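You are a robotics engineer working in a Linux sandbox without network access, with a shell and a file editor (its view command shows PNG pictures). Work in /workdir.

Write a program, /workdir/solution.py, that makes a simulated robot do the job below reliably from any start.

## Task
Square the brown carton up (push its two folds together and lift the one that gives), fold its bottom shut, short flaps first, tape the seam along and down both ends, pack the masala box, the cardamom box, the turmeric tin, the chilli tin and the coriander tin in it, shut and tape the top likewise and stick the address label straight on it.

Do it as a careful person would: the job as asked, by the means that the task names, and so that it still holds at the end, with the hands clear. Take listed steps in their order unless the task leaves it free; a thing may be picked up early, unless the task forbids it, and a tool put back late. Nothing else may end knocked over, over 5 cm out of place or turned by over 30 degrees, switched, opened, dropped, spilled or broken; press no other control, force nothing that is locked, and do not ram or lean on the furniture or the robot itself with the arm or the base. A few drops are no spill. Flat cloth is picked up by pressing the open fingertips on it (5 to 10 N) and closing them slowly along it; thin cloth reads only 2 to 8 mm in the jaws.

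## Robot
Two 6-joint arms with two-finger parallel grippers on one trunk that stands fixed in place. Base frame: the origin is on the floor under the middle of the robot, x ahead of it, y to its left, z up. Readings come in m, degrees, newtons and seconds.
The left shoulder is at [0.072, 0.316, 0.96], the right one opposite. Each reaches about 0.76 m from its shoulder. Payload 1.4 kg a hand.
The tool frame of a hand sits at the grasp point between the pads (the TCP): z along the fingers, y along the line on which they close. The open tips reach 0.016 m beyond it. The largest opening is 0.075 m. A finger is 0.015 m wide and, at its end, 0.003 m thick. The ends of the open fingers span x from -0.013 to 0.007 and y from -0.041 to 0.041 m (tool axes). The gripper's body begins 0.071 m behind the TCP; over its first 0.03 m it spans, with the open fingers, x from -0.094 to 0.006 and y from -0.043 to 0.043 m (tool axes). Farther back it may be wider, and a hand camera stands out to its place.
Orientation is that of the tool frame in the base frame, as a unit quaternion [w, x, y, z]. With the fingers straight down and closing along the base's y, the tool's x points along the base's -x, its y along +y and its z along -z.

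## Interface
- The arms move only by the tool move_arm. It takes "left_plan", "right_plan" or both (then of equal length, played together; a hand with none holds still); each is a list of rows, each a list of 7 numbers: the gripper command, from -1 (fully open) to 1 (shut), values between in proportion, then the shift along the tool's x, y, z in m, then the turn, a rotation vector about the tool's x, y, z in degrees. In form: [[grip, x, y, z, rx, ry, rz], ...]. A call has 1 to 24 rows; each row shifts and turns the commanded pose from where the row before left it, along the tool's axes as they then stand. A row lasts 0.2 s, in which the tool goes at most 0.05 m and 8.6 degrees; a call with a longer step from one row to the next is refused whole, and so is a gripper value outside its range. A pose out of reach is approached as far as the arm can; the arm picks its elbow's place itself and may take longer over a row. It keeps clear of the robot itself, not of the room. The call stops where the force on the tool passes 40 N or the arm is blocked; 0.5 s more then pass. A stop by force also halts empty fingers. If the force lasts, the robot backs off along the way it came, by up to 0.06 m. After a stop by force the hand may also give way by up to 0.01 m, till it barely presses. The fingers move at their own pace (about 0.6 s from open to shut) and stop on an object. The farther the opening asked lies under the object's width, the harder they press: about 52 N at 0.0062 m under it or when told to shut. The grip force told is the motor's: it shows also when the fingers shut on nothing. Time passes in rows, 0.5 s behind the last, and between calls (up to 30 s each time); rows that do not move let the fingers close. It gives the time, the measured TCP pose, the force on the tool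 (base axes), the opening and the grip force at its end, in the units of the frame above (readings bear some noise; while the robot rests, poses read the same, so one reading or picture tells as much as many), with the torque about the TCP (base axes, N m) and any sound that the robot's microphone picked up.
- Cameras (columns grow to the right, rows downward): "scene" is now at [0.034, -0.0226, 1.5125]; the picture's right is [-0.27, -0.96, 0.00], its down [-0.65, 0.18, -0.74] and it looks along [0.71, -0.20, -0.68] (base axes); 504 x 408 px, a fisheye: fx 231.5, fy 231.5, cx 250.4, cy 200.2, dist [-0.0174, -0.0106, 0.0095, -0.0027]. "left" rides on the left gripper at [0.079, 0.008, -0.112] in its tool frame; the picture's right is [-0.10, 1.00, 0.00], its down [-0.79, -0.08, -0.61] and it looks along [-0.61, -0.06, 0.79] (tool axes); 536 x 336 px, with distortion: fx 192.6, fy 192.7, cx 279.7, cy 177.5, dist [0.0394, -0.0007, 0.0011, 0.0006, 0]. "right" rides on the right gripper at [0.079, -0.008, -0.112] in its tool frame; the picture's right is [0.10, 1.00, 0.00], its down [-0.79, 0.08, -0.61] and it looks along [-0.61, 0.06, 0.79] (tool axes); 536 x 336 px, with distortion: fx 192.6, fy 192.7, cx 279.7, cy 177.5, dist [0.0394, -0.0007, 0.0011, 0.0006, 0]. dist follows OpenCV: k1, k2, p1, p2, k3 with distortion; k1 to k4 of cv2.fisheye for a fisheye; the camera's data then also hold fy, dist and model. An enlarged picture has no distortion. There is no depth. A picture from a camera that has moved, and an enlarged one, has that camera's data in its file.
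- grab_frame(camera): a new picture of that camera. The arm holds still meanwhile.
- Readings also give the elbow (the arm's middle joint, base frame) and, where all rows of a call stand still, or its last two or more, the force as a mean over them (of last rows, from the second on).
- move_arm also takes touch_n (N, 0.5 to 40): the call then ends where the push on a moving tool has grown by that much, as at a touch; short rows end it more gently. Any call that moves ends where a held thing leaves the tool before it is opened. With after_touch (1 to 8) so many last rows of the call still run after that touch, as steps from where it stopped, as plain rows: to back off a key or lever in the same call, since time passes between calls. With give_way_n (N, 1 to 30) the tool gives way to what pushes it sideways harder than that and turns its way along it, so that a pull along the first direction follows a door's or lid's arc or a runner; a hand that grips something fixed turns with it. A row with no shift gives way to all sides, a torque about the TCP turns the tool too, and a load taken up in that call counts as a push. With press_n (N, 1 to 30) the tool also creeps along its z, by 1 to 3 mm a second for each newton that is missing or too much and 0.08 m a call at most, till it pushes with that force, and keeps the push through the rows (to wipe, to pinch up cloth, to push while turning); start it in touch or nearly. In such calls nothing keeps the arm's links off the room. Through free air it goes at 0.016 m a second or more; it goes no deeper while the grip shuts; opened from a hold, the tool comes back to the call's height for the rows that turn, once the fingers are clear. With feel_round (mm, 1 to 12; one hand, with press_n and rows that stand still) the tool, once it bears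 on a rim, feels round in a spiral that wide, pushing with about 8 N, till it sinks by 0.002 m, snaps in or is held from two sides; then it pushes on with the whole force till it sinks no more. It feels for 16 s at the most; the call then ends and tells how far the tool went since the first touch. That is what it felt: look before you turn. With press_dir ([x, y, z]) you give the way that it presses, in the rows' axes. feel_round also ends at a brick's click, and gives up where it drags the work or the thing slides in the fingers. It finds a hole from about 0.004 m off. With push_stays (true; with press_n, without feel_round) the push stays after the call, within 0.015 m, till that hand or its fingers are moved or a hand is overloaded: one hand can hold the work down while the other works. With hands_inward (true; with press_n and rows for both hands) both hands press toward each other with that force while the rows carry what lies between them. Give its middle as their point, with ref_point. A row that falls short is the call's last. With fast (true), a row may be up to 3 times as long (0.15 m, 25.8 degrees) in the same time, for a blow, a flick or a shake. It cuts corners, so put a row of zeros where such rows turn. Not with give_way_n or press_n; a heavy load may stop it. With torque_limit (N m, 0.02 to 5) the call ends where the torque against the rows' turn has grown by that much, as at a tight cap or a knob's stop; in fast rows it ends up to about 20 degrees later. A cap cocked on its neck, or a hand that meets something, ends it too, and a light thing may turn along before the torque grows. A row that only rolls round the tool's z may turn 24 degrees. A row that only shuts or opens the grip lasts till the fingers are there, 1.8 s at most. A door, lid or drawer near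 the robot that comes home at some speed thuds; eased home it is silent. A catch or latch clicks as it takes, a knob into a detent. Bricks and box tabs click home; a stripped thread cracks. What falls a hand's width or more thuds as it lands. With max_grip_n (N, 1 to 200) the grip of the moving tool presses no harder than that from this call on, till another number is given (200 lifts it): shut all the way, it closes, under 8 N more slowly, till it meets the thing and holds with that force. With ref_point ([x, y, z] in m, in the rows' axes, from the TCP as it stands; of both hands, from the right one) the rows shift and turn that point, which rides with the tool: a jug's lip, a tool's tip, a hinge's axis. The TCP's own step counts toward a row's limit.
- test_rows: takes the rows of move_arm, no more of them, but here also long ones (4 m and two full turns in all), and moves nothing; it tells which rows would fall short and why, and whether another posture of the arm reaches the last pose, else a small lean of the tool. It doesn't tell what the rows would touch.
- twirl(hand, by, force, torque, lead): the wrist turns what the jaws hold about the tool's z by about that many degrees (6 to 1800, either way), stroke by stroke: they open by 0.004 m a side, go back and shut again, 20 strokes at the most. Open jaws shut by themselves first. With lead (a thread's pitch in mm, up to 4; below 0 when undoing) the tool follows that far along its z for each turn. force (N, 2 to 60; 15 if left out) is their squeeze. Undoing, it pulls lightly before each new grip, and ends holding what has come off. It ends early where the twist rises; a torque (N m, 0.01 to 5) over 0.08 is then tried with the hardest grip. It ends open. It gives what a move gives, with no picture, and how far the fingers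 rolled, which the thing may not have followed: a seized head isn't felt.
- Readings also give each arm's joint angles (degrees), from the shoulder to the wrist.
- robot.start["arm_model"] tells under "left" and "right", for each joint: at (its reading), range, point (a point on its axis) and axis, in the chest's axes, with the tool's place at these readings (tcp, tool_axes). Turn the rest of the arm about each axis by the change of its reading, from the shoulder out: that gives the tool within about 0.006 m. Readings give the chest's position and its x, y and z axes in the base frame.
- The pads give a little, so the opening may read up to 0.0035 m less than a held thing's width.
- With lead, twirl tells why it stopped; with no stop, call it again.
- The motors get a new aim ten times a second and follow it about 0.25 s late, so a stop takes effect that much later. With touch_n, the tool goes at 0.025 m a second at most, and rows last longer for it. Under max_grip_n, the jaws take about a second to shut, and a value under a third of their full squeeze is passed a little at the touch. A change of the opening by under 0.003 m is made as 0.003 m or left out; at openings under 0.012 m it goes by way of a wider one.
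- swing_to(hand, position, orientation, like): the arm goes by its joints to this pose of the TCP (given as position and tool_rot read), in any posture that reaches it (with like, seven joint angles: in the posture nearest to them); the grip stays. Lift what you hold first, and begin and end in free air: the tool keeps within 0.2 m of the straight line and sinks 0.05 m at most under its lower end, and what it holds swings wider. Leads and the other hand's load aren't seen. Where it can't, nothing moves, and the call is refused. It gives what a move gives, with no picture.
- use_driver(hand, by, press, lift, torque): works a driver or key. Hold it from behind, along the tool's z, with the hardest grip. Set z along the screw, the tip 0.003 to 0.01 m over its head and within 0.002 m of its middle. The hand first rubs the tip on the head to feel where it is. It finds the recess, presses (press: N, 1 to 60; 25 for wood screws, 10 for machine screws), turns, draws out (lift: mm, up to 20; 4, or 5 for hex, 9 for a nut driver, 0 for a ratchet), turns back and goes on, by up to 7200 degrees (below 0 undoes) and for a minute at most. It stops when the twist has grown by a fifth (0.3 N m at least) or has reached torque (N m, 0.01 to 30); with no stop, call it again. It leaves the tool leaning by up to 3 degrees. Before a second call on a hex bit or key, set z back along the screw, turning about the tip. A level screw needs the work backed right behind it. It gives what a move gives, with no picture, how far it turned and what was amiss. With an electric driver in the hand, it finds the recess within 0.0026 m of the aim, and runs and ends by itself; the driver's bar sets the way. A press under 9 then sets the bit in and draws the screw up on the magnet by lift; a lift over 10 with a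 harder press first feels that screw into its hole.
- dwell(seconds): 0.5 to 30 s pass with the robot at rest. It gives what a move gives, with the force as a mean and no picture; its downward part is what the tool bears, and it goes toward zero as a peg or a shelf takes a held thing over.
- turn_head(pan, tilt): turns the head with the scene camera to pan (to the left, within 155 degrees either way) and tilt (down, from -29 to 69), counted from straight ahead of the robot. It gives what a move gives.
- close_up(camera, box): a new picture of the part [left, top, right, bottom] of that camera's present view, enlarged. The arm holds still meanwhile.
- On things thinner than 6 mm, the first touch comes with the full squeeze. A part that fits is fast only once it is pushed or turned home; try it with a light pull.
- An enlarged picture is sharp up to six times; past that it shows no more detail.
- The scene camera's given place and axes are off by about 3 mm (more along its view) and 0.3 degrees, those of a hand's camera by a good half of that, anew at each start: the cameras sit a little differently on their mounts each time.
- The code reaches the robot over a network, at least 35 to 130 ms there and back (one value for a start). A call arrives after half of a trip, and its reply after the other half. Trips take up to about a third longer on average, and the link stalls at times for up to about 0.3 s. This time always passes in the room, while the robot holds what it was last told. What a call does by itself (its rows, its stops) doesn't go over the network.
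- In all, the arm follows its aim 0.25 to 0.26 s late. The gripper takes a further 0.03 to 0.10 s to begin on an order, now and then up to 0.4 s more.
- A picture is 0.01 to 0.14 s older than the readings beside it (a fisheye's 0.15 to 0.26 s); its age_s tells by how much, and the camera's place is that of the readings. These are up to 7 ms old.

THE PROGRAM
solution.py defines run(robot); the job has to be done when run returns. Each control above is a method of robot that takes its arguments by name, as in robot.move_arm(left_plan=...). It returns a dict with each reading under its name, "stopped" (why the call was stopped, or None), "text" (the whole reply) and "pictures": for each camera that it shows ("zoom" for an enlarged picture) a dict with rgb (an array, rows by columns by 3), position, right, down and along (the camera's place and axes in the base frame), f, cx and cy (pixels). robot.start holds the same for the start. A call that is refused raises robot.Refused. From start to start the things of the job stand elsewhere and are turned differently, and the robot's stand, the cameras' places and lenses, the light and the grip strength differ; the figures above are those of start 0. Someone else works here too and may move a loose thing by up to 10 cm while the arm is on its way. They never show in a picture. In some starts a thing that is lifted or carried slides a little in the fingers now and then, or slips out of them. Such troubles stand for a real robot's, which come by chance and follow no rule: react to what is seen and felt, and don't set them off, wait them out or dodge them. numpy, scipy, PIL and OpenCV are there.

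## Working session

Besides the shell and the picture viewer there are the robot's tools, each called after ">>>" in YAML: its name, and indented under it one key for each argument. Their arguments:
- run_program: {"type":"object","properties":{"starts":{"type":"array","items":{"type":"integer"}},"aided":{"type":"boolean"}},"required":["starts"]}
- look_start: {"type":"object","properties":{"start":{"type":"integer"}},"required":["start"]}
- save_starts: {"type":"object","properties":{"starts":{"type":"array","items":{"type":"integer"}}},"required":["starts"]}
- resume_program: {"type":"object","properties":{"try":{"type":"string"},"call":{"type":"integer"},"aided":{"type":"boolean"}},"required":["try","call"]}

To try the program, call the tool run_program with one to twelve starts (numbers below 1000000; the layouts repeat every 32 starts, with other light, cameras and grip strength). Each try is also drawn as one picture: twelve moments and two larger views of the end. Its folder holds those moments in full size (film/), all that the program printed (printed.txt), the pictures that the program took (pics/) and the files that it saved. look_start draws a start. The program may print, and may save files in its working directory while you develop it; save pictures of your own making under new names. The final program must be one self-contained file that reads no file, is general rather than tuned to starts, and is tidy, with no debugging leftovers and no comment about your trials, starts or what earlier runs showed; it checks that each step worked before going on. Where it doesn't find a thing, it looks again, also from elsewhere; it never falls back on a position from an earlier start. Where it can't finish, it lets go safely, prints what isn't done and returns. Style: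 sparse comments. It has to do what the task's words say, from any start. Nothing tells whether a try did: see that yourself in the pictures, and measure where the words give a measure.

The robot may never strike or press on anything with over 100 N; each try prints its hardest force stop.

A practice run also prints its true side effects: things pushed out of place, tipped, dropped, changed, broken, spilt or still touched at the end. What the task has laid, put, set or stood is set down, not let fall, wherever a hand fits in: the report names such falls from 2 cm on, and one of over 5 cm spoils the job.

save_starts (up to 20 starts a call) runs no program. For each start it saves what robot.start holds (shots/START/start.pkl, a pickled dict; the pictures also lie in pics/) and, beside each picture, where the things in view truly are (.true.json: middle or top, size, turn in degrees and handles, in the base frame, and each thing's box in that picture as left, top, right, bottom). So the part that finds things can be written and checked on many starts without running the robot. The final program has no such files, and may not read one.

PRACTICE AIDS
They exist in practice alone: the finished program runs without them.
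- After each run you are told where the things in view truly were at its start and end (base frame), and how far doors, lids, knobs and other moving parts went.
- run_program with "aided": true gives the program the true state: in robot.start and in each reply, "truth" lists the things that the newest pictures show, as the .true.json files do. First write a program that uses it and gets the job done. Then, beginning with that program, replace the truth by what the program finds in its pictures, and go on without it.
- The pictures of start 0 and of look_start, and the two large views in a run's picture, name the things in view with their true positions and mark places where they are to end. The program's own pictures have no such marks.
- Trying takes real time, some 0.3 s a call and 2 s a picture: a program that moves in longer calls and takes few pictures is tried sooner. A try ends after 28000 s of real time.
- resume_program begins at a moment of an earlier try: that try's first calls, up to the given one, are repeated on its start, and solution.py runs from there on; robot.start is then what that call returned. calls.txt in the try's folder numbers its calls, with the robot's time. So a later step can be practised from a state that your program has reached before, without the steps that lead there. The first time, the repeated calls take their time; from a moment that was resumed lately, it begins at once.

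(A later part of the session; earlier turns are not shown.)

>>> run_program:
  starts: [684,685,686,687,688,689,690,691,692,693,694,695]

```text
start 684: the program ran to its end; ended at 1411 s after 686 calls; force stops 0; side effects: none; picture: runs/168_start684/film.png
truly, at the start (base frame, m): brown carton middle [0.444, 0.093, 0.742], turned -81.0 degrees; masala box middle [0.468, 0.417, 0.758], turned -133.0 degrees; brown carton inside top [0.4, 0.087, 0.818], turned -81.0 degrees; cardamom box middle [0.628, 0.282, 0.758], turned -38.0 degrees; turmeric tin middle [0.497, 0.304, 0.76], turned -124.0 degrees; chilli tin middle [0.66, 0.133, 0.76], turned -6.0 degrees; coriander tin middle [0.347, 0.267, 0.76], turned 177.0 degrees; address label middle [0.538, -0.506, 0.815], turned -126.0 degrees; brown carton back bottom flap middle [0.379, -0.068, 0.751], turned to 0.0 degrees (shut 90.0, open 0.0); brown carton front bottom flap middle [0.356, 0.08, 0.742], turned to 0.0 degrees (shut 90.0, open 0.0); brown carton left bottom flap middle [0.355, 0.115, 0.748], turned to 0.0 degrees (shut 90.0, open 0.0); brown carton back wall middle [0.466, -0.055, 0.751], turned to 178.0 degrees (shut 90.0, open 0.0); brown carton left wall middle [0.439, 0.128, 0.748], turned to 2.0 degrees (shut 90.0, open 0.0); brown carton back top flap middle [0.554, -0.042, 0.751], turned to 0.0 degrees (shut 90.0, open 0.0); brown carton front top flap middle [0.532, 0.106, 0.742], turned to 0.0 degrees (shut 90.0, open 0.0); brown carton left top flap middle [0.523, 0.141, 0.748], turned to 0.0 degrees (shut 90.0, open 0.0)
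truly, at the end (base frame, m): brown carton middle [0.397, 0.069, 0.792], turned 34.0 degrees; chilli tin middle [0.354, -0.013, 0.768], turned 47.0 degrees; coriander tin middle [0.415, -0.007, 0.767], turned -143.0 degrees; address label middle [0.451, -0.01, 0.845], turned -55.0 degrees
truly, parts that move: brown carton back bottom flap turns from 90 (shut) to 0 (open) degrees: 0 at the start, -30.8 to 90.5 on the way, 90 at the end; brown carton front bottom flap turns from 90 (shut) to 0 (open) degrees: 0 at the start, -4.7 to 90.5 on the way, 90 at the end; brown carton left bottom flap turns from 90 (shut) to 0 (open) degrees: 0 at the start, 0 to 172 on the way, 89.7 at the end; brown carton back wall turns from 90 (shut) to 0 (open) degrees: 178 at the start, 45 to 178 on the way, 92.4 at the end; brown carton left wall turns from 90 (shut) to 0 (open) degrees: 2 at the start, 2 to 135 on the way, 87.6 at the end; brown carton back top flap turns from 90 (shut) to 0 (open) degrees: 0 at the start, -76.7 to 90.3 on the way, 90.3 at the end; brown carton front top flap turns from 90 (shut) to 0 (open) degrees: 0 at the start, -72.6 to 90.3 on the way, 90.3 at the end; brown carton left top flap turns from 90 (shut) to 0 (open) degrees: 0 at the start, -76 to 117.9 on the way, 90 at the end
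The carton is packed, taped and labelled.

start 685: the program ran to its end; ended at 1613 s after 766 calls; force stops 0; side effects: none; picture: runs/168_start685/film.png
truly, at the start (base frame, m): masala box middle [0.437, 0.509, 0.758], turned 112.0 degrees; brown carton inside top [0.47, 0.125, 0.818], turned -90.0 degrees; cardamom box middle [0.701, 0.23, 0.758], turned 124.0 degrees; turmeric tin middle [0.415, 0.367, 0.76], turned -147.0 degrees; chilli tin middle [0.555, 0.395, 0.76], turned -81.0 degrees; coriander tin middle [0.689, 0.036, 0.76], turned -8.0 degrees; address label middle [0.505, -0.38, 0.815], turned -90.0 degrees; brown carton left bottom flap middle [0.43, 0.16, 0.748], turned to 0.0 degrees (shut 90.0, open 0.0); label feeder middle [0.531, -0.38, 0.777], turned -90.0 degrees; brown carton front bottom flap middle [0.426, 0.125, 0.742], turned to 0.0 degrees (shut 90.0, open 0.0); brown carton left wall middle [0.515, 0.16, 0.748], turned to 2.0 degrees (shut 90.0, open 0.0); red tape gun middle [0.538, -0.231, 0.769], turned 2.0 degrees; brown carton left top flap middle [0.6, 0.16, 0.748], turned to 0.0 degrees (shut 90.0, open 0.0); brown carton back bottom flap middle [0.426, -0.025, 0.751], turned to 0.0 degrees (shut 90.0, open 0.0); brown carton right bottom flap middle [0.43, -0.06, 0.744], turned to -0.0 degrees (shut 90.0, open 0.0); brown carton back wall middle [0.515, -0.025, 0.751], turned to 178.0 degrees (shut 90.0, open 0.0)
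truly, at the end (base frame, m): brown carton middle [0.402, 0.064, 0.792], turned 31.0 degrees; coriander tin middle [0.419, -0.014, 0.767], turned 24.0 degrees; address label middle [0.447, -0.028, 0.845], turned -60.0 degrees
truly, parts that move: brown carton left bottom flap turns from 90 (shut) to 0 (open) degrees: 0 at the start, 0 to 172 on the way, 89.7 at the end; brown carton front bottom flap turns from 90 (shut) to 0 (open) degrees: 0 at the start, -4.7 to 90.5 on the way, 90 at the end; brown carton left wall turns from 90 (shut) to 0 (open) degrees: 2 at the start, 2 to 107.5 on the way, 87.5 at the end; brown carton left top flap turns from 90 (shut) to 0 (open) degrees: 0 at the start, -72.4 to 113.9 on the way, 90 at the end; brown carton back bottom flap turns from 90 (shut) to 0 (open) degrees: 0 at the start, -23.2 to 90.5 on the way, 90 at the end; brown carton right bottom flap turns from 90 (shut) to 0 (open) degrees: -0 at the start, -0 to 172 on the way, 89.9 at the end; brown carton back wall turns from 90 (shut) to 0 (open) degrees: 178 at the start, 45 to 178 on the way, 92.5 at the end; brown carton right wall turns from 90 (shut) to 0 (open) degrees: 2 at the start, 2 to 135 on the way, 87.5 at the end
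The carton is packed, taped and labelled.

start 686: the program ran to its end; ended at 1446 s after 689 calls; force stops 0; side effects: none; picture: runs/168_start686/film.png
truly, at the start (base frame, m): brown carton middle [0.515, 0.075, 0.742], turned -90.0 degrees; masala box middle [0.608, 0.466, 0.758], turned -94.0 degrees; brown carton inside top [0.47, 0.075, 0.818], turned -90.0 degrees; cardamom box middle [0.425, 0.246, 0.758], turned -176.0 degrees; turmeric tin middle [0.513, 0.424, 0.76], turned 39.0 degrees; chilli tin middle [0.425, 0.464, 0.76], turned 73.0 degrees; coriander tin middle [0.395, 0.382, 0.76], turned 3.0 degrees; address label middle [0.505, -0.43, 0.815], turned -90.0 degrees; label feeder middle [0.531, -0.43, 0.777], turned -90.0 degrees; red tape gun middle [0.538, -0.281, 0.769], turned 2.0 degrees; brown carton right bottom flap middle [0.43, -0.11, 0.744], turned to -0.0 degrees (shut 90.0, open 0.0); brown carton back bottom flap middle [0.426, -0.075, 0.751], turned to 0.0 degrees (shut 90.0, open 0.0); brown carton back wall middle [0.515, -0.075, 0.751], turned to 178.0 degrees (shut 90.0, open 0.0)
truly, at the end (base frame, m): brown carton middle [0.398, 0.061, 0.792], turned 34.0 degrees; coriander tin middle [0.424, -0.015, 0.766], turned 52.0 degrees; address label middle [0.451, -0.023, 0.845], turned -57.0 degrees
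truly, parts that move: brown carton right bottom flap turns from 90 (shut) to 0 (open) degrees: -0 at the start, -0.2 to 172 on the way, 89.9 at the end; brown carton back bottom flap turns from 90 (shut) to 0 (open) degrees: 0 at the start, -19.4 to 90.5 on the way, 90 at the end; brown carton back wall turns from 90 (shut) to 0 (open) degrees: 178 at the start, 45 to 178 on the way, 92.5 at the end; brown carton left bottom flap turns from 90 (shut) to 0 (open) degrees: 0 at the start, 0 to 172 on the way, 89.7 at the end; brown carton front bottom flap turns from 90 (shut) to 0 (open) degrees: 0 at the start, -5.7 to 90.4 on the way, 90 at the end; brown carton left wall turns from 90 (shut) to 0 (open) degrees: 2 at the start, 2 to 135 on the way, 87.5 at the end; brown carton left top flap turns from 90 (shut) to 0 (open) degrees: 0 at the start, -76.1 to 110.5 on the way, 90 at the end; brown carton front top flap turns from 90 (shut) to 0 (open) degrees: 0 at the start, -78.2 to 90.3 on the way, 90.3 at the end
The carton is packed, taped and labelled.

start 687: the program ran to its end; ended at 1487 s after 732 calls; force stops 0; side effects: none; picture: runs/168_start687/film.png
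truly, at the start (base frame, m): brown carton middle [0.431, 0.067, 0.742], turned -58.0 degrees; masala box middle [0.636, 0.187, 0.758], turned -135.0 degrees; brown carton inside top [0.394, 0.043, 0.818], turned -58.0 degrees; cardamom box middle [0.438, 0.385, 0.758], turned -70.0 degrees; turmeric tin middle [0.299, 0.347, 0.76], turned -52.0 degrees; chilli tin middle [0.423, 0.284, 0.76], turned -41.0 degrees; coriander tin middle [0.345, 0.448, 0.76], turned 140.0 degrees; address label middle [0.458, -0.487, 0.815], turned -112.0 degrees; brown carton left bottom flap middle [0.341, 0.051, 0.748], turned to 0.0 degrees (shut 90.0, open 0.0); brown carton front bottom flap middle [0.356, 0.02, 0.742], turned to 0.0 degrees (shut 90.0, open 0.0); brown carton back bottom flap middle [0.436, -0.107, 0.751], turned to 0.0 degrees (shut 90.0, open 0.0); brown carton left wall middle [0.413, 0.096, 0.748], turned to 2.0 degrees (shut 90.0, open 0.0); brown carton left top flap middle [0.485, 0.142, 0.748], turned to 0.0 degrees (shut 90.0, open 0.0); brown carton back wall middle [0.511, -0.06, 0.751], turned to 178.0 degrees (shut 90.0, open 0.0); brown carton front top flap middle [0.507, 0.114, 0.742], turned to 0.0 degrees (shut 90.0, open 0.0); brown carton back top flap middle [0.586, -0.013, 0.751], turned to 0.0 degrees (shut 90.0, open 0.0)
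truly, at the end (base frame, m): brown carton middle [0.403, 0.071, 0.792], turned 33.0 degrees; coriander tin middle [0.427, -0.006, 0.766], turned 143.0 degrees; address label middle [0.452, -0.017, 0.845], turned -57.0 degrees
truly, parts that move: brown carton left bottom flap turns from 90 (shut) to 0 (open) degrees: 0 at the start, 0 to 172 on the way, 89.7 at the end; brown carton front bottom flap turns from 90 (shut) to 0 (open) degrees: 0 at the start, -4.1 to 90.5 on the way, 90 at the end; brown carton back bottom flap turns from 90 (shut) to 0 (open) degrees: 0 at the start, -17.7 to 90.6 on the way, 90 at the end; brown carton left wall turns from 90 (shut) to 0 (open) degrees: 2 at the start, 2 to 135 on the way, 87.5 at the end; brown carton left top flap turns from 90 (shut) to 0 (open) degrees: 0 at the start, -73.8 to 113.3 on the way, 89.8 at the end; brown carton back wall turns from 90 (shut) to 0 (open) degrees: 178 at the start, 45 to 178 on the way, 92.5 at the end; brown carton front top flap turns from 90 (shut) to 0 (open) degrees: 0 at the start, -75.6 to 90.3 on the way, 90.1 at the end; brown carton back top flap turns from 90 (shut) to 0 (open) degrees: 0 at the start, -76.9 to 90.3 on the way, 90.2 at the end
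The carton is packed, taped and labelled.

start 688: the program ran to its end; ended at 1519 s after 734 calls; force stops 0; side effects: none; picture: runs/168_start688/film.png
truly, at the start (base frame, m): brown carton middle [0.461, 0.041, 0.742], turned -86.0 degrees; masala box middle [0.44, 0.517, 0.758], turned -88.0 degrees; brown carton inside top [0.417, 0.038, 0.818], turned -86.0 degrees; cardamom box middle [0.684, 0.34, 0.758], turned -21.0 degrees; turmeric tin middle [0.406, 0.28, 0.76], turned 53.0 degrees; chilli tin middle [0.499, 0.299, 0.76], turned -104.0 degrees; coriander tin middle [0.645, 0.072, 0.76], turned 161.0 degrees; address label middle [0.595, -0.447, 0.815], turned -126.0 degrees; brown carton left bottom flap middle [0.374, 0.07, 0.748], turned to 0.0 degrees (shut 90.0, open 0.0); brown carton left wall middle [0.459, 0.076, 0.748], turned to 2.0 degrees (shut 90.0, open 0.0); brown carton front bottom flap middle [0.373, 0.035, 0.742], turned to 0.0 degrees (shut 90.0, open 0.0); brown carton right bottom flap middle [0.391, -0.149, 0.744], turned to -0.0 degrees (shut 90.0, open 0.0); red tape gun middle [0.538, -0.281, 0.769], turned 2.0 degrees; brown carton back bottom flap middle [0.384, -0.115, 0.751], turned to 0.0 degrees (shut 90.0, open 0.0); label feeder middle [0.616, -0.463, 0.777], turned -126.0 degrees; brown carton left top flap middle [0.543, 0.083, 0.748], turned to 0.0 degrees (shut 90.0, open 0.0)
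truly, at the end (base frame, m): brown carton middle [0.4, 0.067, 0.792], turned 34.0 degrees; chilli tin middle [0.358, -0.015, 0.768], turned -74.0 degrees; coriander tin middle [0.427, -0.006, 0.766], turned -145.0 degrees; address label middle [0.454, -0.015, 0.845], turned -55.0 degrees
truly, parts that move: brown carton left bottom flap turns from 90 (shut) to 0 (open) degrees: 0 at the start, 0 to 172 on the way, 89.7 at the end; brown carton left wall turns from 90 (shut) to 0 (open) degrees: 2 at the start, 2 to 135 on the way, 87.5 at the end; brown carton front bottom flap turns from 90 (shut) to 0 (open) degrees: 0 at the start, -6.2 to 90.5 on the way, 90 at the end; brown carton right bottom flap turns from 90 (shut) to 0 (open) degrees: -0 at the start, -0.3 to 172 on the way, 89.9 at the end; brown carton back bottom flap turns from 90 (shut) to 0 (open) degrees: 0 at the start, -24.6 to 90.5 on the way, 90 at the end; brown carton left top flap turns from 90 (shut) to 0 (open) degrees: 0 at the start, -70.7 to 112.5 on the way, 90 at the end; brown carton back wall turns from 90 (shut) to 0 (open) degrees: 178 at the start, 45 to 178 on the way, 92.5 at the end; brown carton front top flap turns from 90 (shut) to 0 (open) degrees: 0 at the start, -71.7 to 90.3 on the way, 90.3 at the end
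The carton is packed, taped and labelled.

start 689: the program ran to its end; ended at 1577 s after 751 calls; force stops 0; side effects: none; picture: runs/168_start689/film.png
truly, at the start (base frame, m): brown carton middle [0.465, 0.025, 0.742], turned -90.0 degrees; masala box middle [0.57, 0.201, 0.758], turned -77.0 degrees; brown carton inside top [0.42, 0.025, 0.818], turned -90.0 degrees; cardamom box middle [0.698, 0.267, 0.758], turned -117.0 degrees; turmeric tin middle [0.371, 0.303, 0.76], turned 104.0 degrees; chilli tin middle [0.678, 0.163, 0.76], turned -179.0 degrees; coriander tin middle [0.449, 0.427, 0.76], turned 6.0 degrees; address label middle [0.455, -0.48, 0.815], turned -90.0 degrees; brown carton back bottom flap middle [0.376, -0.125, 0.751], turned to 0.0 degrees (shut 90.0, open 0.0); brown carton front bottom flap middle [0.376, 0.025, 0.742], turned to 0.0 degrees (shut 90.0, open 0.0); brown carton left bottom flap middle [0.38, 0.06, 0.748], turned to 0.0 degrees (shut 90.0, open 0.0); brown carton back wall middle [0.465, -0.125, 0.751], turned to 178.0 degrees (shut 90.0, open 0.0); brown carton left wall middle [0.465, 0.06, 0.748], turned to 2.0 degrees (shut 90.0, open 0.0); brown carton back top flap middle [0.554, -0.125, 0.751], turned to 0.0 degrees (shut 90.0, open 0.0); brown carton front top flap middle [0.554, 0.025, 0.742], turned to 0.0 degrees (shut 90.0, open 0.0); brown carton left top flap middle [0.55, 0.06, 0.748], turned to 0.0 degrees (shut 90.0, open 0.0)
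truly, at the end (base frame, m): brown carton middle [0.404, 0.066, 0.792], turned 32.0 degrees; coriander tin middle [0.429, -0.01, 0.766], turned 17.0 degrees; address label middle [0.45, -0.023, 0.845], turned -58.0 degrees
truly, parts that move: brown carton back bottom flap turns from 90 (shut) to 0 (open) degrees: 0 at the start, -27.5 to 90.5 on the way, 90 at the end; brown carton front bottom flap turns from 90 (shut) to 0 (open) degrees: 0 at the start, -6.1 to 90.5 on the way, 90 at the end; brown carton left bottom flap turns from 90 (shut) to 0 (open) degrees: 0 at the start, -0.1 to 172 on the way, 89.7 at the end; brown carton back wall turns from 90 (shut) to 0 (open) degrees: 178 at the start, 45 to 178 on the way, 92.5 at the end; brown carton left wall turns from 90 (shut) to 0 (open) degrees: 2 at the start, 2 to 135 on the way, 87.5 at the end; brown carton back top flap turns from 90 (shut) to 0 (open) degrees: 0 at the start, -83.1 to 90.3 on the way, 90.3 at the end; brown carton front top flap turns from 90 (shut) to 0 (open) degrees: 0 at the start, -77.6 to 90.3 on the way, 90.3 at the end; brown carton left top flap turns from 90 (shut) to 0 (open) degrees: 0 at the start, -75.6 to 114.3 on the way, 90 at the end
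The carton is packed, taped and labelled.

start 690: the program ran to its end; ended at 1559 s after 714 calls; force stops 0; side effects: none; picture: runs/168_start690/film.png
truly, at the start (base frame, m): brown carton middle [0.432, 0.093, 0.742], turned -83.0 degrees; masala box middle [0.344, 0.291, 0.758], turned -139.0 degrees; brown carton inside top [0.388, 0.088, 0.818], turned -83.0 degrees; cardamom box middle [0.543, 0.33, 0.758], turned -26.0 degrees; turmeric tin middle [0.456, 0.517, 0.76], turned 68.0 degrees; chilli tin middle [0.601, 0.501, 0.76], turned -167.0 degrees; coriander tin middle [0.63, 0.204, 0.76], turned -175.0 degrees; address label middle [0.521, -0.416, 0.815], turned -78.0 degrees; brown carton back bottom flap middle [0.363, -0.067, 0.751], turned to 0.0 degrees (shut 90.0, open 0.0); brown carton front bottom flap middle [0.344, 0.082, 0.742], turned to 0.0 degrees (shut 90.0, open 0.0); brown carton left bottom flap middle [0.344, 0.117, 0.748], turned to 0.0 degrees (shut 90.0, open 0.0); brown carton back wall middle [0.451, -0.056, 0.751], turned to 178.0 degrees (shut 90.0, open 0.0); brown carton left wall middle [0.428, 0.128, 0.748], turned to 2.0 degrees (shut 90.0, open 0.0); brown carton back top flap middle [0.539, -0.045, 0.751], turned to 0.0 degrees (shut 90.0, open 0.0); brown carton front top flap middle [0.521, 0.104, 0.742], turned to 0.0 degrees (shut 90.0, open 0.0); brown carton left top flap middle [0.512, 0.138, 0.748], turned to 0.0 degrees (shut 90.0, open 0.0)
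truly, at the end (base frame, m): brown carton middle [0.398, 0.054, 0.792], turned 34.0 degrees; coriander tin middle [0.425, -0.024, 0.766], turned -135.0 degrees; address label middle [0.442, -0.033, 0.845], turned -55.0 degrees
truly, parts that move: brown carton back bottom flap turns from 90 (shut) to 0 (open) degrees: 0 at the start, -30.3 to 90.5 on the way, 90 at the end; brown carton front bottom flap turns from 90 (shut) to 0 (open) degrees: 0 at the start, -3.9 to 90.4 on the way, 90 at the end; brown carton left bottom flap turns from 90 (shut) to 0 (open) degrees: 0 at the start, 0 to 172 on the way, 89.7 at the end; brown carton back wall turns from 90 (shut) to 0 (open) degrees: 178 at the start, 45 to 178 on the way, 92.6 at the end; brown carton left wall turns from 90 (shut) to 0 (open) degrees: 2 at the start, 2 to 101.3 on the way, 87.4 at the end; brown carton back top flap turns from 90 (shut) to 0 (open) degrees: 0 at the start, -78.6 to 90.3 on the way, 90.3 at the end; brown carton front top flap turns from 90 (shut) to 0 (open) degrees: 0 at the start, -74.3 to 90.3 on the way, 90.3 at the end; brown carton left top flap turns from 90 (shut) to 0 (open) degrees: 0 at the start, -76.6 to 113.7 on the way, 90 at the end
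The carton is packed, taped and labelled.

start 691: the program ran to its end; ended at 1512 s after 728 calls; force stops 0; side effects: none; picture: runs/168_start691/film.png
truly, at the start (base frame, m): brown carton middle [0.392, 0.097, 0.742], turned -86.0 degrees; masala box middle [0.497, 0.435, 0.758], turned 90.0 degrees; brown carton inside top [0.347, 0.094, 0.818], turned -86.0 degrees; cardamom box middle [0.52, 0.278, 0.758], turned 136.0 degrees; turmeric tin middle [0.415, 0.307, 0.76], turned -88.0 degrees; chilli tin middle [0.666, 0.24, 0.76], turned -39.0 degrees; coriander tin middle [0.394, 0.392, 0.76], turned 104.0 degrees; address label middle [0.497, -0.418, 0.815], turned -62.0 degrees; brown carton back bottom flap middle [0.314, -0.059, 0.751], turned to 0.0 degrees (shut 90.0, open 0.0); brown carton back wall middle [0.402, -0.053, 0.751], turned to 178.0 degrees (shut 90.0, open 0.0); brown carton front bottom flap middle [0.303, 0.091, 0.742], turned to 0.0 degrees (shut 90.0, open 0.0); brown carton left bottom flap middle [0.304, 0.126, 0.748], turned to 0.0 degrees (shut 90.0, open 0.0); brown carton left wall middle [0.389, 0.132, 0.748], turned to 2.0 degrees (shut 90.0, open 0.0); brown carton back top flap middle [0.491, -0.046, 0.751], turned to 0.0 degrees (shut 90.0, open 0.0); brown carton left top flap middle [0.474, 0.138, 0.748], turned to 0.0 degrees (shut 90.0, open 0.0); brown carton front top flap middle [0.48, 0.103, 0.742], turned to 0.0 degrees (shut 90.0, open 0.0)
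truly, at the end (base frame, m): brown carton middle [0.387, 0.06, 0.792], turned 34.0 degrees; coriander tin middle [0.418, -0.01, 0.766], turned 120.0 degrees; address label middle [0.438, -0.021, 0.845], turned -55.0 degrees
truly, parts that move: brown carton back bottom flap turns from 90 (shut) to 0 (open) degrees: 0 at the start, -30.1 to 90.5 on the way, 90 at the end; brown carton back wall turns from 90 (shut) to 0 (open) degrees: 178 at the start, 45 to 178 on the way, 92.5 at the end; brown carton front bottom flap turns from 90 (shut) to 0 (open) degrees: 0 at the start, -7.9 to 90.5 on the way, 90 at the end; brown carton left bottom flap turns from 90 (shut) to 0 (open) degrees: 0 at the start, 0 to 172 on the way, 89.7 at the end; brown carton left wall turns from 90 (shut) to 0 (open) degrees: 2 at the start, 2 to 104 on the way, 87.5 at the end; brown carton back top flap turns from 90 (shut) to 0 (open) degrees: 0 at the start, -83 to 90.3 on the way, 90.3 at the end; brown carton left top flap turns from 90 (shut) to 0 (open) degrees: 0 at the start, -75 to 112.6 on the way, 90 at the end; brown carton front top flap turns from 90 (shut) to 0 (open) degrees: 0 at the start, -74.6 to 90.3 on the way, 90.3 at the end
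The carton is packed, taped and labelled.

start 692: the program ran to its end; ended at 1467 s after 703 calls; force stops 0; side effects: none; picture: runs/168_start692/film.png
truly, at the start (base frame, m): brown carton middle [0.432, 0.101, 0.742], turned -94.0 degrees; masala box middle [0.459, 0.318, 0.758], turned 59.0 degrees; brown carton inside top [0.387, 0.104, 0.818], turned -94.0 degrees; cardamom box middle [0.59, 0.348, 0.758], turned -17.0 degrees; turmeric tin middle [0.633, 0.09, 0.76], turned 166.0 degrees; chilli tin middle [0.295, 0.357, 0.76], turned 134.0 degrees; coriander tin middle [0.485, 0.443, 0.76], turned -11.0 degrees; address label middle [0.472, -0.471, 0.815], turned -101.0 degrees; red tape gun middle [0.438, -0.281, 0.769], turned 2.0 degrees; label feeder middle [0.498, -0.476, 0.777], turned -101.0 degrees; brown carton right bottom flap middle [0.335, -0.078, 0.744], turned to -0.0 degrees (shut 90.0, open 0.0); brown carton right wall middle [0.42, -0.084, 0.744], turned to 2.0 degrees (shut 90.0, open 0.0); brown carton back bottom flap middle [0.333, -0.043, 0.751], turned to 0.0 degrees (shut 90.0, open 0.0); brown carton back wall middle [0.422, -0.049, 0.751], turned to 178.0 degrees (shut 90.0, open 0.0); brown carton back top flap middle [0.511, -0.055, 0.751], turned to 0.0 degrees (shut 90.0, open 0.0)
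truly, at the end (base frame, m): brown carton middle [0.398, 0.071, 0.792], turned 33.0 degrees; coriander tin middle [0.418, -0.008, 0.767], turned 2.0 degrees; address label middle [0.44, -0.017, 0.845], turned -58.0 degrees
truly, parts that move: brown carton right bottom flap turns from 90 (shut) to 0 (open) degrees: -0 at the start, -0.3 to 172 on the way, 89.9 at the end; brown carton right wall turns from 90 (shut) to 0 (open) degrees: 2 at the start, 2 to 135 on the way, 87.4 at the end; brown carton back bottom flap turns from 90 (shut) to 0 (open) degrees: 0 at the start, -32.9 to 90.5 on the way, 90 at the end; brown carton back wall turns from 90 (shut) to 0 (open) degrees: 178 at the start, 45 to 178 on the way, 92.6 at the end; brown carton back top flap turns from 90 (shut) to 0 (open) degrees: 0 at the start, -81.3 to 90.3 on the way, 90.3 at the end; brown carton left bottom flap turns from 90 (shut) to 0 (open) degrees: 0 at the start, 0 to 172 on the way, 89.7 at the end; brown carton front bottom flap turns from 90 (shut) to 0 (open) degrees: 0 at the start, -5.8 to 90.5 on the way, 90 at the end; brown carton left wall turns from 90 (shut) to 0 (open) degrees: 2 at the start, 2 to 102.8 on the way, 87.4 at the end
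The carton is packed, taped and labelled.

start 693: the program ran to its end; ended at 1647 s after 766 calls; force stops 1, the hardest at 51 N; side effects: none; picture: runs/168_start693/film.png
truly, at the start (base frame, m): brown carton middle [0.375, 0.081, 0.742], turned -13.0 degrees; masala box middle [0.499, 0.587, 0.758], turned 155.0 degrees; brown carton inside top [0.365, 0.037, 0.818], turned -13.0 degrees; cardamom box middle [0.339, 0.391, 0.758], turned 91.0 degrees; turmeric tin middle [0.5, 0.338, 0.76], turned -35.0 degrees; chilli tin middle [0.597, 0.399, 0.76], turned -106.0 degrees; coriander tin middle [0.247, 0.606, 0.76], turned -8.0 degrees; address label middle [0.324, -0.373, 0.815], turned -89.0 degrees; label feeder middle [0.35, -0.372, 0.777], turned -89.0 degrees; red tape gun middle [0.388, -0.181, 0.769], turned 2.0 degrees; brown carton left top flap middle [0.36, 0.172, 0.748], turned to 0.0 degrees (shut 90.0, open 0.0); brown carton front top flap middle [0.395, 0.167, 0.742], turned to 0.0 degrees (shut 90.0, open 0.0); brown carton left wall middle [0.34, 0.089, 0.748], turned to 2.0 degrees (shut 90.0, open 0.0); brown carton front bottom flap middle [0.355, -0.006, 0.742], turned to 0.0 degrees (shut 90.0, open 0.0); brown carton left bottom flap middle [0.321, 0.006, 0.748], turned to 0.0 degrees (shut 90.0, open 0.0); brown carton back bottom flap middle [0.501, -0.039, 0.751], turned to 0.0 degrees (shut 90.0, open 0.0)
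truly, at the end (base frame, m): brown carton middle [0.397, 0.054, 0.792], turned 32.0 degrees; coriander tin middle [0.42, -0.02, 0.766], turned -39.0 degrees; address label middle [0.439, -0.036, 0.845], turned -59.0 degrees; label feeder middle [0.35, -0.372, 0.777], turned -89.0 degrees
truly, parts that move: brown carton left top flap turns from 90 (shut) to 0 (open) degrees: 0 at the start, -72.1 to 113.2 on the way, 90 at the end; brown carton front top flap turns from 90 (shut) to 0 (open) degrees: 0 at the start, -72.3 to 90.3 on the way, 90.3 at the end; brown carton left wall turns from 90 (shut) to 0 (open) degrees: 2 at the start, 2 to 101.9 on the way, 87.4 at the end; brown carton front bottom flap turns from 90 (shut) to 0 (open) degrees: 0 at the start, -4 to 90.5 on the way, 90 at the end; brown carton left bottom flap turns from 90 (shut) to 0 (open) degrees: 0 at the start, 0 to 172 on the way, 89.7 at the end; brown carton back bottom flap turns from 90 (shut) to 0 (open) degrees: 0 at the start, -31.9 to 90.5 on the way, 90 at the end; brown carton right bottom flap turns from 90 (shut) to 0 (open) degrees: -0 at the start, -0.3 to 172 on the way, 89.9 at the end; brown carton back wall turns from 90 (shut) to 0 (open) degrees: 178 at the start, 45 to 178 on the way, 92.6 at the end
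The carton is packed, taped and labelled.

start 694: the program ran to its end; ended at 1475 s after 716 calls; force stops 0; side effects: none; picture: runs/168_start694/film.png
truly, at the start (base frame, m): brown carton middle [0.464, 0.146, 0.742], turned -93.0 degrees; masala box middle [0.533, 0.547, 0.758], turned 33.0 degrees; brown carton inside top [0.42, 0.148, 0.818], turned -93.0 degrees; cardamom box middle [0.57, 0.317, 0.758], turned 162.0 degrees; turmeric tin middle [0.628, 0.15, 0.76], turned 90.0 degrees; chilli tin middle [0.447, 0.321, 0.76], turned -114.0 degrees; coriander tin middle [0.455, 0.428, 0.76], turned 31.0 degrees; address label middle [0.5, -0.396, 0.815], turned -103.0 degrees; brown carton back bottom flap middle [0.368, 0.001, 0.751], turned to 0.0 degrees (shut 90.0, open 0.0); brown carton back wall middle [0.456, -0.004, 0.751], turned to 178.0 degrees (shut 90.0, open 0.0); brown carton front bottom flap middle [0.375, 0.15, 0.742], turned to 0.0 degrees (shut 90.0, open 0.0); brown carton left bottom flap middle [0.381, 0.185, 0.748], turned to 0.0 degrees (shut 90.0, open 0.0); brown carton back top flap middle [0.545, -0.009, 0.751], turned to 0.0 degrees (shut 90.0, open 0.0); brown carton left wall middle [0.466, 0.181, 0.748], turned to 2.0 degrees (shut 90.0, open 0.0); red tape gun middle [0.488, -0.231, 0.769], turned 2.0 degrees; brown carton front top flap middle [0.553, 0.141, 0.742], turned to 0.0 degrees (shut 90.0, open 0.0)
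truly, at the end (base frame, m): brown carton middle [0.405, 0.056, 0.792], turned 33.0 degrees; coriander tin middle [0.433, -0.02, 0.766], turned 45.0 degrees; address label middle [0.451, -0.036, 0.845], turned -58.0 degrees
truly, parts that move: brown carton back bottom flap turns from 90 (shut) to 0 (open) degrees: 0 at the start, -30.4 to 90.5 on the way, 90 at the end; brown carton back wall turns from 90 (shut) to 0 (open) degrees: 178 at the start, 45 to 178 on the way, 92.6 at the end; brown carton front bottom flap turns from 90 (shut) to 0 (open) degrees: 0 at the start, -5.7 to 90.4 on the way, 90 at the end; brown carton left bottom flap turns from 90 (shut) to 0 (open) degrees: 0 at the start, 0 to 172 on the way, 89.7 at the end; brown carton back top flap turns from 90 (shut) to 0 (open) degrees: 0 at the start, -83 to 90.3 on the way, 90.3 at the end; brown carton left wall turns from 90 (shut) to 0 (open) degrees: 2 at the start, 2 to 102.4 on the way, 87.4 at the end; brown carton front top flap turns from 90 (shut) to 0 (open) degrees: 0 at the start, -75 to 90.3 on the way, 90.3 at the end; brown carton left top flap turns from 90 (shut) to 0 (open) degrees: 0 at the start, -78.7 to 116.2 on the way, 90 at the end
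The carton is packed, taped and labelled.

start 695: the program ran to its end; ended at 1467 s after 723 calls; force stops 0; side effects: none; picture: runs/168_start695/film.png
truly, at the start (base frame, m): brown carton middle [0.365, 0.075, 0.742], turned -90.0 degrees; masala box middle [0.475, 0.44, 0.758], turned -114.0 degrees; brown carton inside top [0.32, 0.075, 0.818], turned -90.0 degrees; cardamom box middle [0.565, 0.265, 0.758], turned -167.0 degrees; turmeric tin middle [0.266, 0.244, 0.76], turned 123.0 degrees; chilli tin middle [0.292, 0.399, 0.76], turned -24.0 degrees; coriander tin middle [0.366, 0.296, 0.76], turned -136.0 degrees; address label middle [0.355, -0.43, 0.815], turned -90.0 degrees; label feeder middle [0.381, -0.43, 0.777], turned -90.0 degrees; red tape gun middle [0.388, -0.281, 0.769], turned 2.0 degrees; brown carton left bottom flap middle [0.28, 0.11, 0.748], turned to 0.0 degrees (shut 90.0, open 0.0); brown carton left wall middle [0.365, 0.11, 0.748], turned to 2.0 degrees (shut 90.0, open 0.0); brown carton front bottom flap middle [0.276, 0.075, 0.742], turned to 0.0 degrees (shut 90.0, open 0.0); brown carton left top flap middle [0.45, 0.11, 0.748], turned to 0.0 degrees (shut 90.0, open 0.0); brown carton right bottom flap middle [0.28, -0.11, 0.744], turned to -0.0 degrees (shut 90.0, open 0.0); brown carton right wall middle [0.365, -0.11, 0.744], turned to 2.0 degrees (shut 90.0, open 0.0)
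truly, at the end (base frame, m): brown carton middle [0.402, 0.064, 0.792], turned 32.0 degrees; coriander tin middle [0.428, -0.015, 0.766], turned -112.0 degrees; address label middle [0.451, -0.023, 0.845], turned -59.0 degrees; label feeder middle [0.381, -0.43, 0.777], turned -90.0 degrees
truly, parts that move: brown carton left bottom flap turns from 90 (shut) to 0 (open) degrees: 0 at the start, 0 to 172 on the way, 89.7 at the end; brown carton left wall turns from 90 (shut) to 0 (open) degrees: 2 at the start, 2 to 135 on the way, 87.4 at the end; brown carton front bottom flap turns from 90 (shut) to 0 (open) degrees: 0 at the start, -4.4 to 90.4 on the way, 90 at the end; brown carton left top flap turns from 90 (shut) to 0 (open) degrees: 0 at the start, -78.9 to 116.9 on the way, 89.9 at the end; brown carton right bottom flap turns from 90 (shut) to 0 (open) degrees: -0 at the start, -0 to 172 on the way, 89.9 at the end; brown carton right wall turns from 90 (shut) to 0 (open) degrees: 2 at the start, 2 to 89.4 on the way, 87.4 at the end; brown carton back bottom flap turns from 90 (shut) to 0 (open) degrees: 0 at the start, -30.7 to 90.5 on the way, 90 at the end; brown carton back wall turns from 90 (shut) to 0 (open) degrees: 178 at the start, 45 to 178 on the way, 92.6 at the end
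The carton is packed, taped and labelled.
```

```bash
cd /workdir; cat ends.py packs.py; python3 ends.py 168; cp /tmp/m.png /tmp/ends.png; python3 packs.py 168; cp /tmp/m.png /tmp/packs.png; ls runs/168_start693 runs/168_start693/film; ls runs/168_start693/pics | wc -l; grep -n -i "stop\|force on the tool passed" runs/168_start693/calls.txt | cut -c1-220 | head; sed -n 1,5p runs/168_start693/calls.txt | cut -c1-250
```

```text
import sys,glob
from PIL import Image, ImageDraw
ds=sorted(glob.glob('/workdir/runs/%s_start*'%sys.argv[1])); n=4; S=300
out=Image.new('RGB',(n*S,S*((len(ds)+n-1)//n)))
for i,d in enumerate(ds):
    fs=sorted(glob.glob(d+'/p[0-9]*.png')) or sorted(glob.glob(d+'/pics/*zoom*.png'))
    im=Image.open(fs[-1]).convert('RGB'); w,h=im.size
    im=im.crop((int(w*.15),int(h*.15),int(w*.85),int(h*.85))).resize((S,S)); ImageDraw.Draw(im).text((3,3),d.split('start')[1],fill='yellow')
    out.paste(im,(S*(i%n),S*(i//n)))
out.save('/tmp/m.png')
import sys,glob,re
import numpy as np, cv2
from PIL import Image, ImageDraw
ds=sorted(glob.glob('/workdir/runs/%s_start*'%sys.argv[1])); n=4; S=300
out=Image.new('RGB',(n*S,S*((len(ds)+n-1)//n)))
for i,d in enumerate(ds):
    fs=sorted(glob.glob(d+'/pics/*zoom*.png'),key=lambda f:int(re.findall(r'(\d+)_zoom',f)[0]))
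    best=None
    for f in fs[len(fs)//2:]:
        a=np.array(Image.open(f).convert('RGB')); h,w=a.shape[:2]
        c=cv2.cvtColor(a[int(h*.3):int(h*.75),int(w*.3):int(w*.7)],cv2.COLOR_RGB2HSV)
        g=((c[...,0]>38)&(c[...,0]<60)&(c[...,1]>90)).sum(); brown=((c[...,0]>10)&(c[...,0]<24)&(c[...,1]>90)).mean()
        if g>150 and brown>0.4 and best is None: best=f
    if best is None: continue
    im=Image.open(best).convert('RGB'); w,h=im.size
    im=im.crop((int(w*.2),int(h*.25),int(w*.8),int(h*.85))).resize((S,S)); ImageDraw.Draw(im).text((3,3),d.split('start')[1]+' '+best.split('/')[-1],fill='yellow')
    out.paste(im,(S*(i%n),S*(i//n)))
out.save('/tmp/m.png')
runs/168_start693:
calls.txt
film
film.png
pics
printed.txt
solution.py

runs/168_start693/film:
00_0s.png
01_53s.png
02_90s.png
03_149s.png
04_246s.png
05_390s.png
06_544s.png
07_754s.png
08_933s.png
09_1149s.png
10_1341s.png
11_1647s.png
190
1 1.3 s turn_head
2 4.7 s move_arm
3 10.5 s move_arm
4 10.6 s grab_frame
5 10.8 s close_up
```

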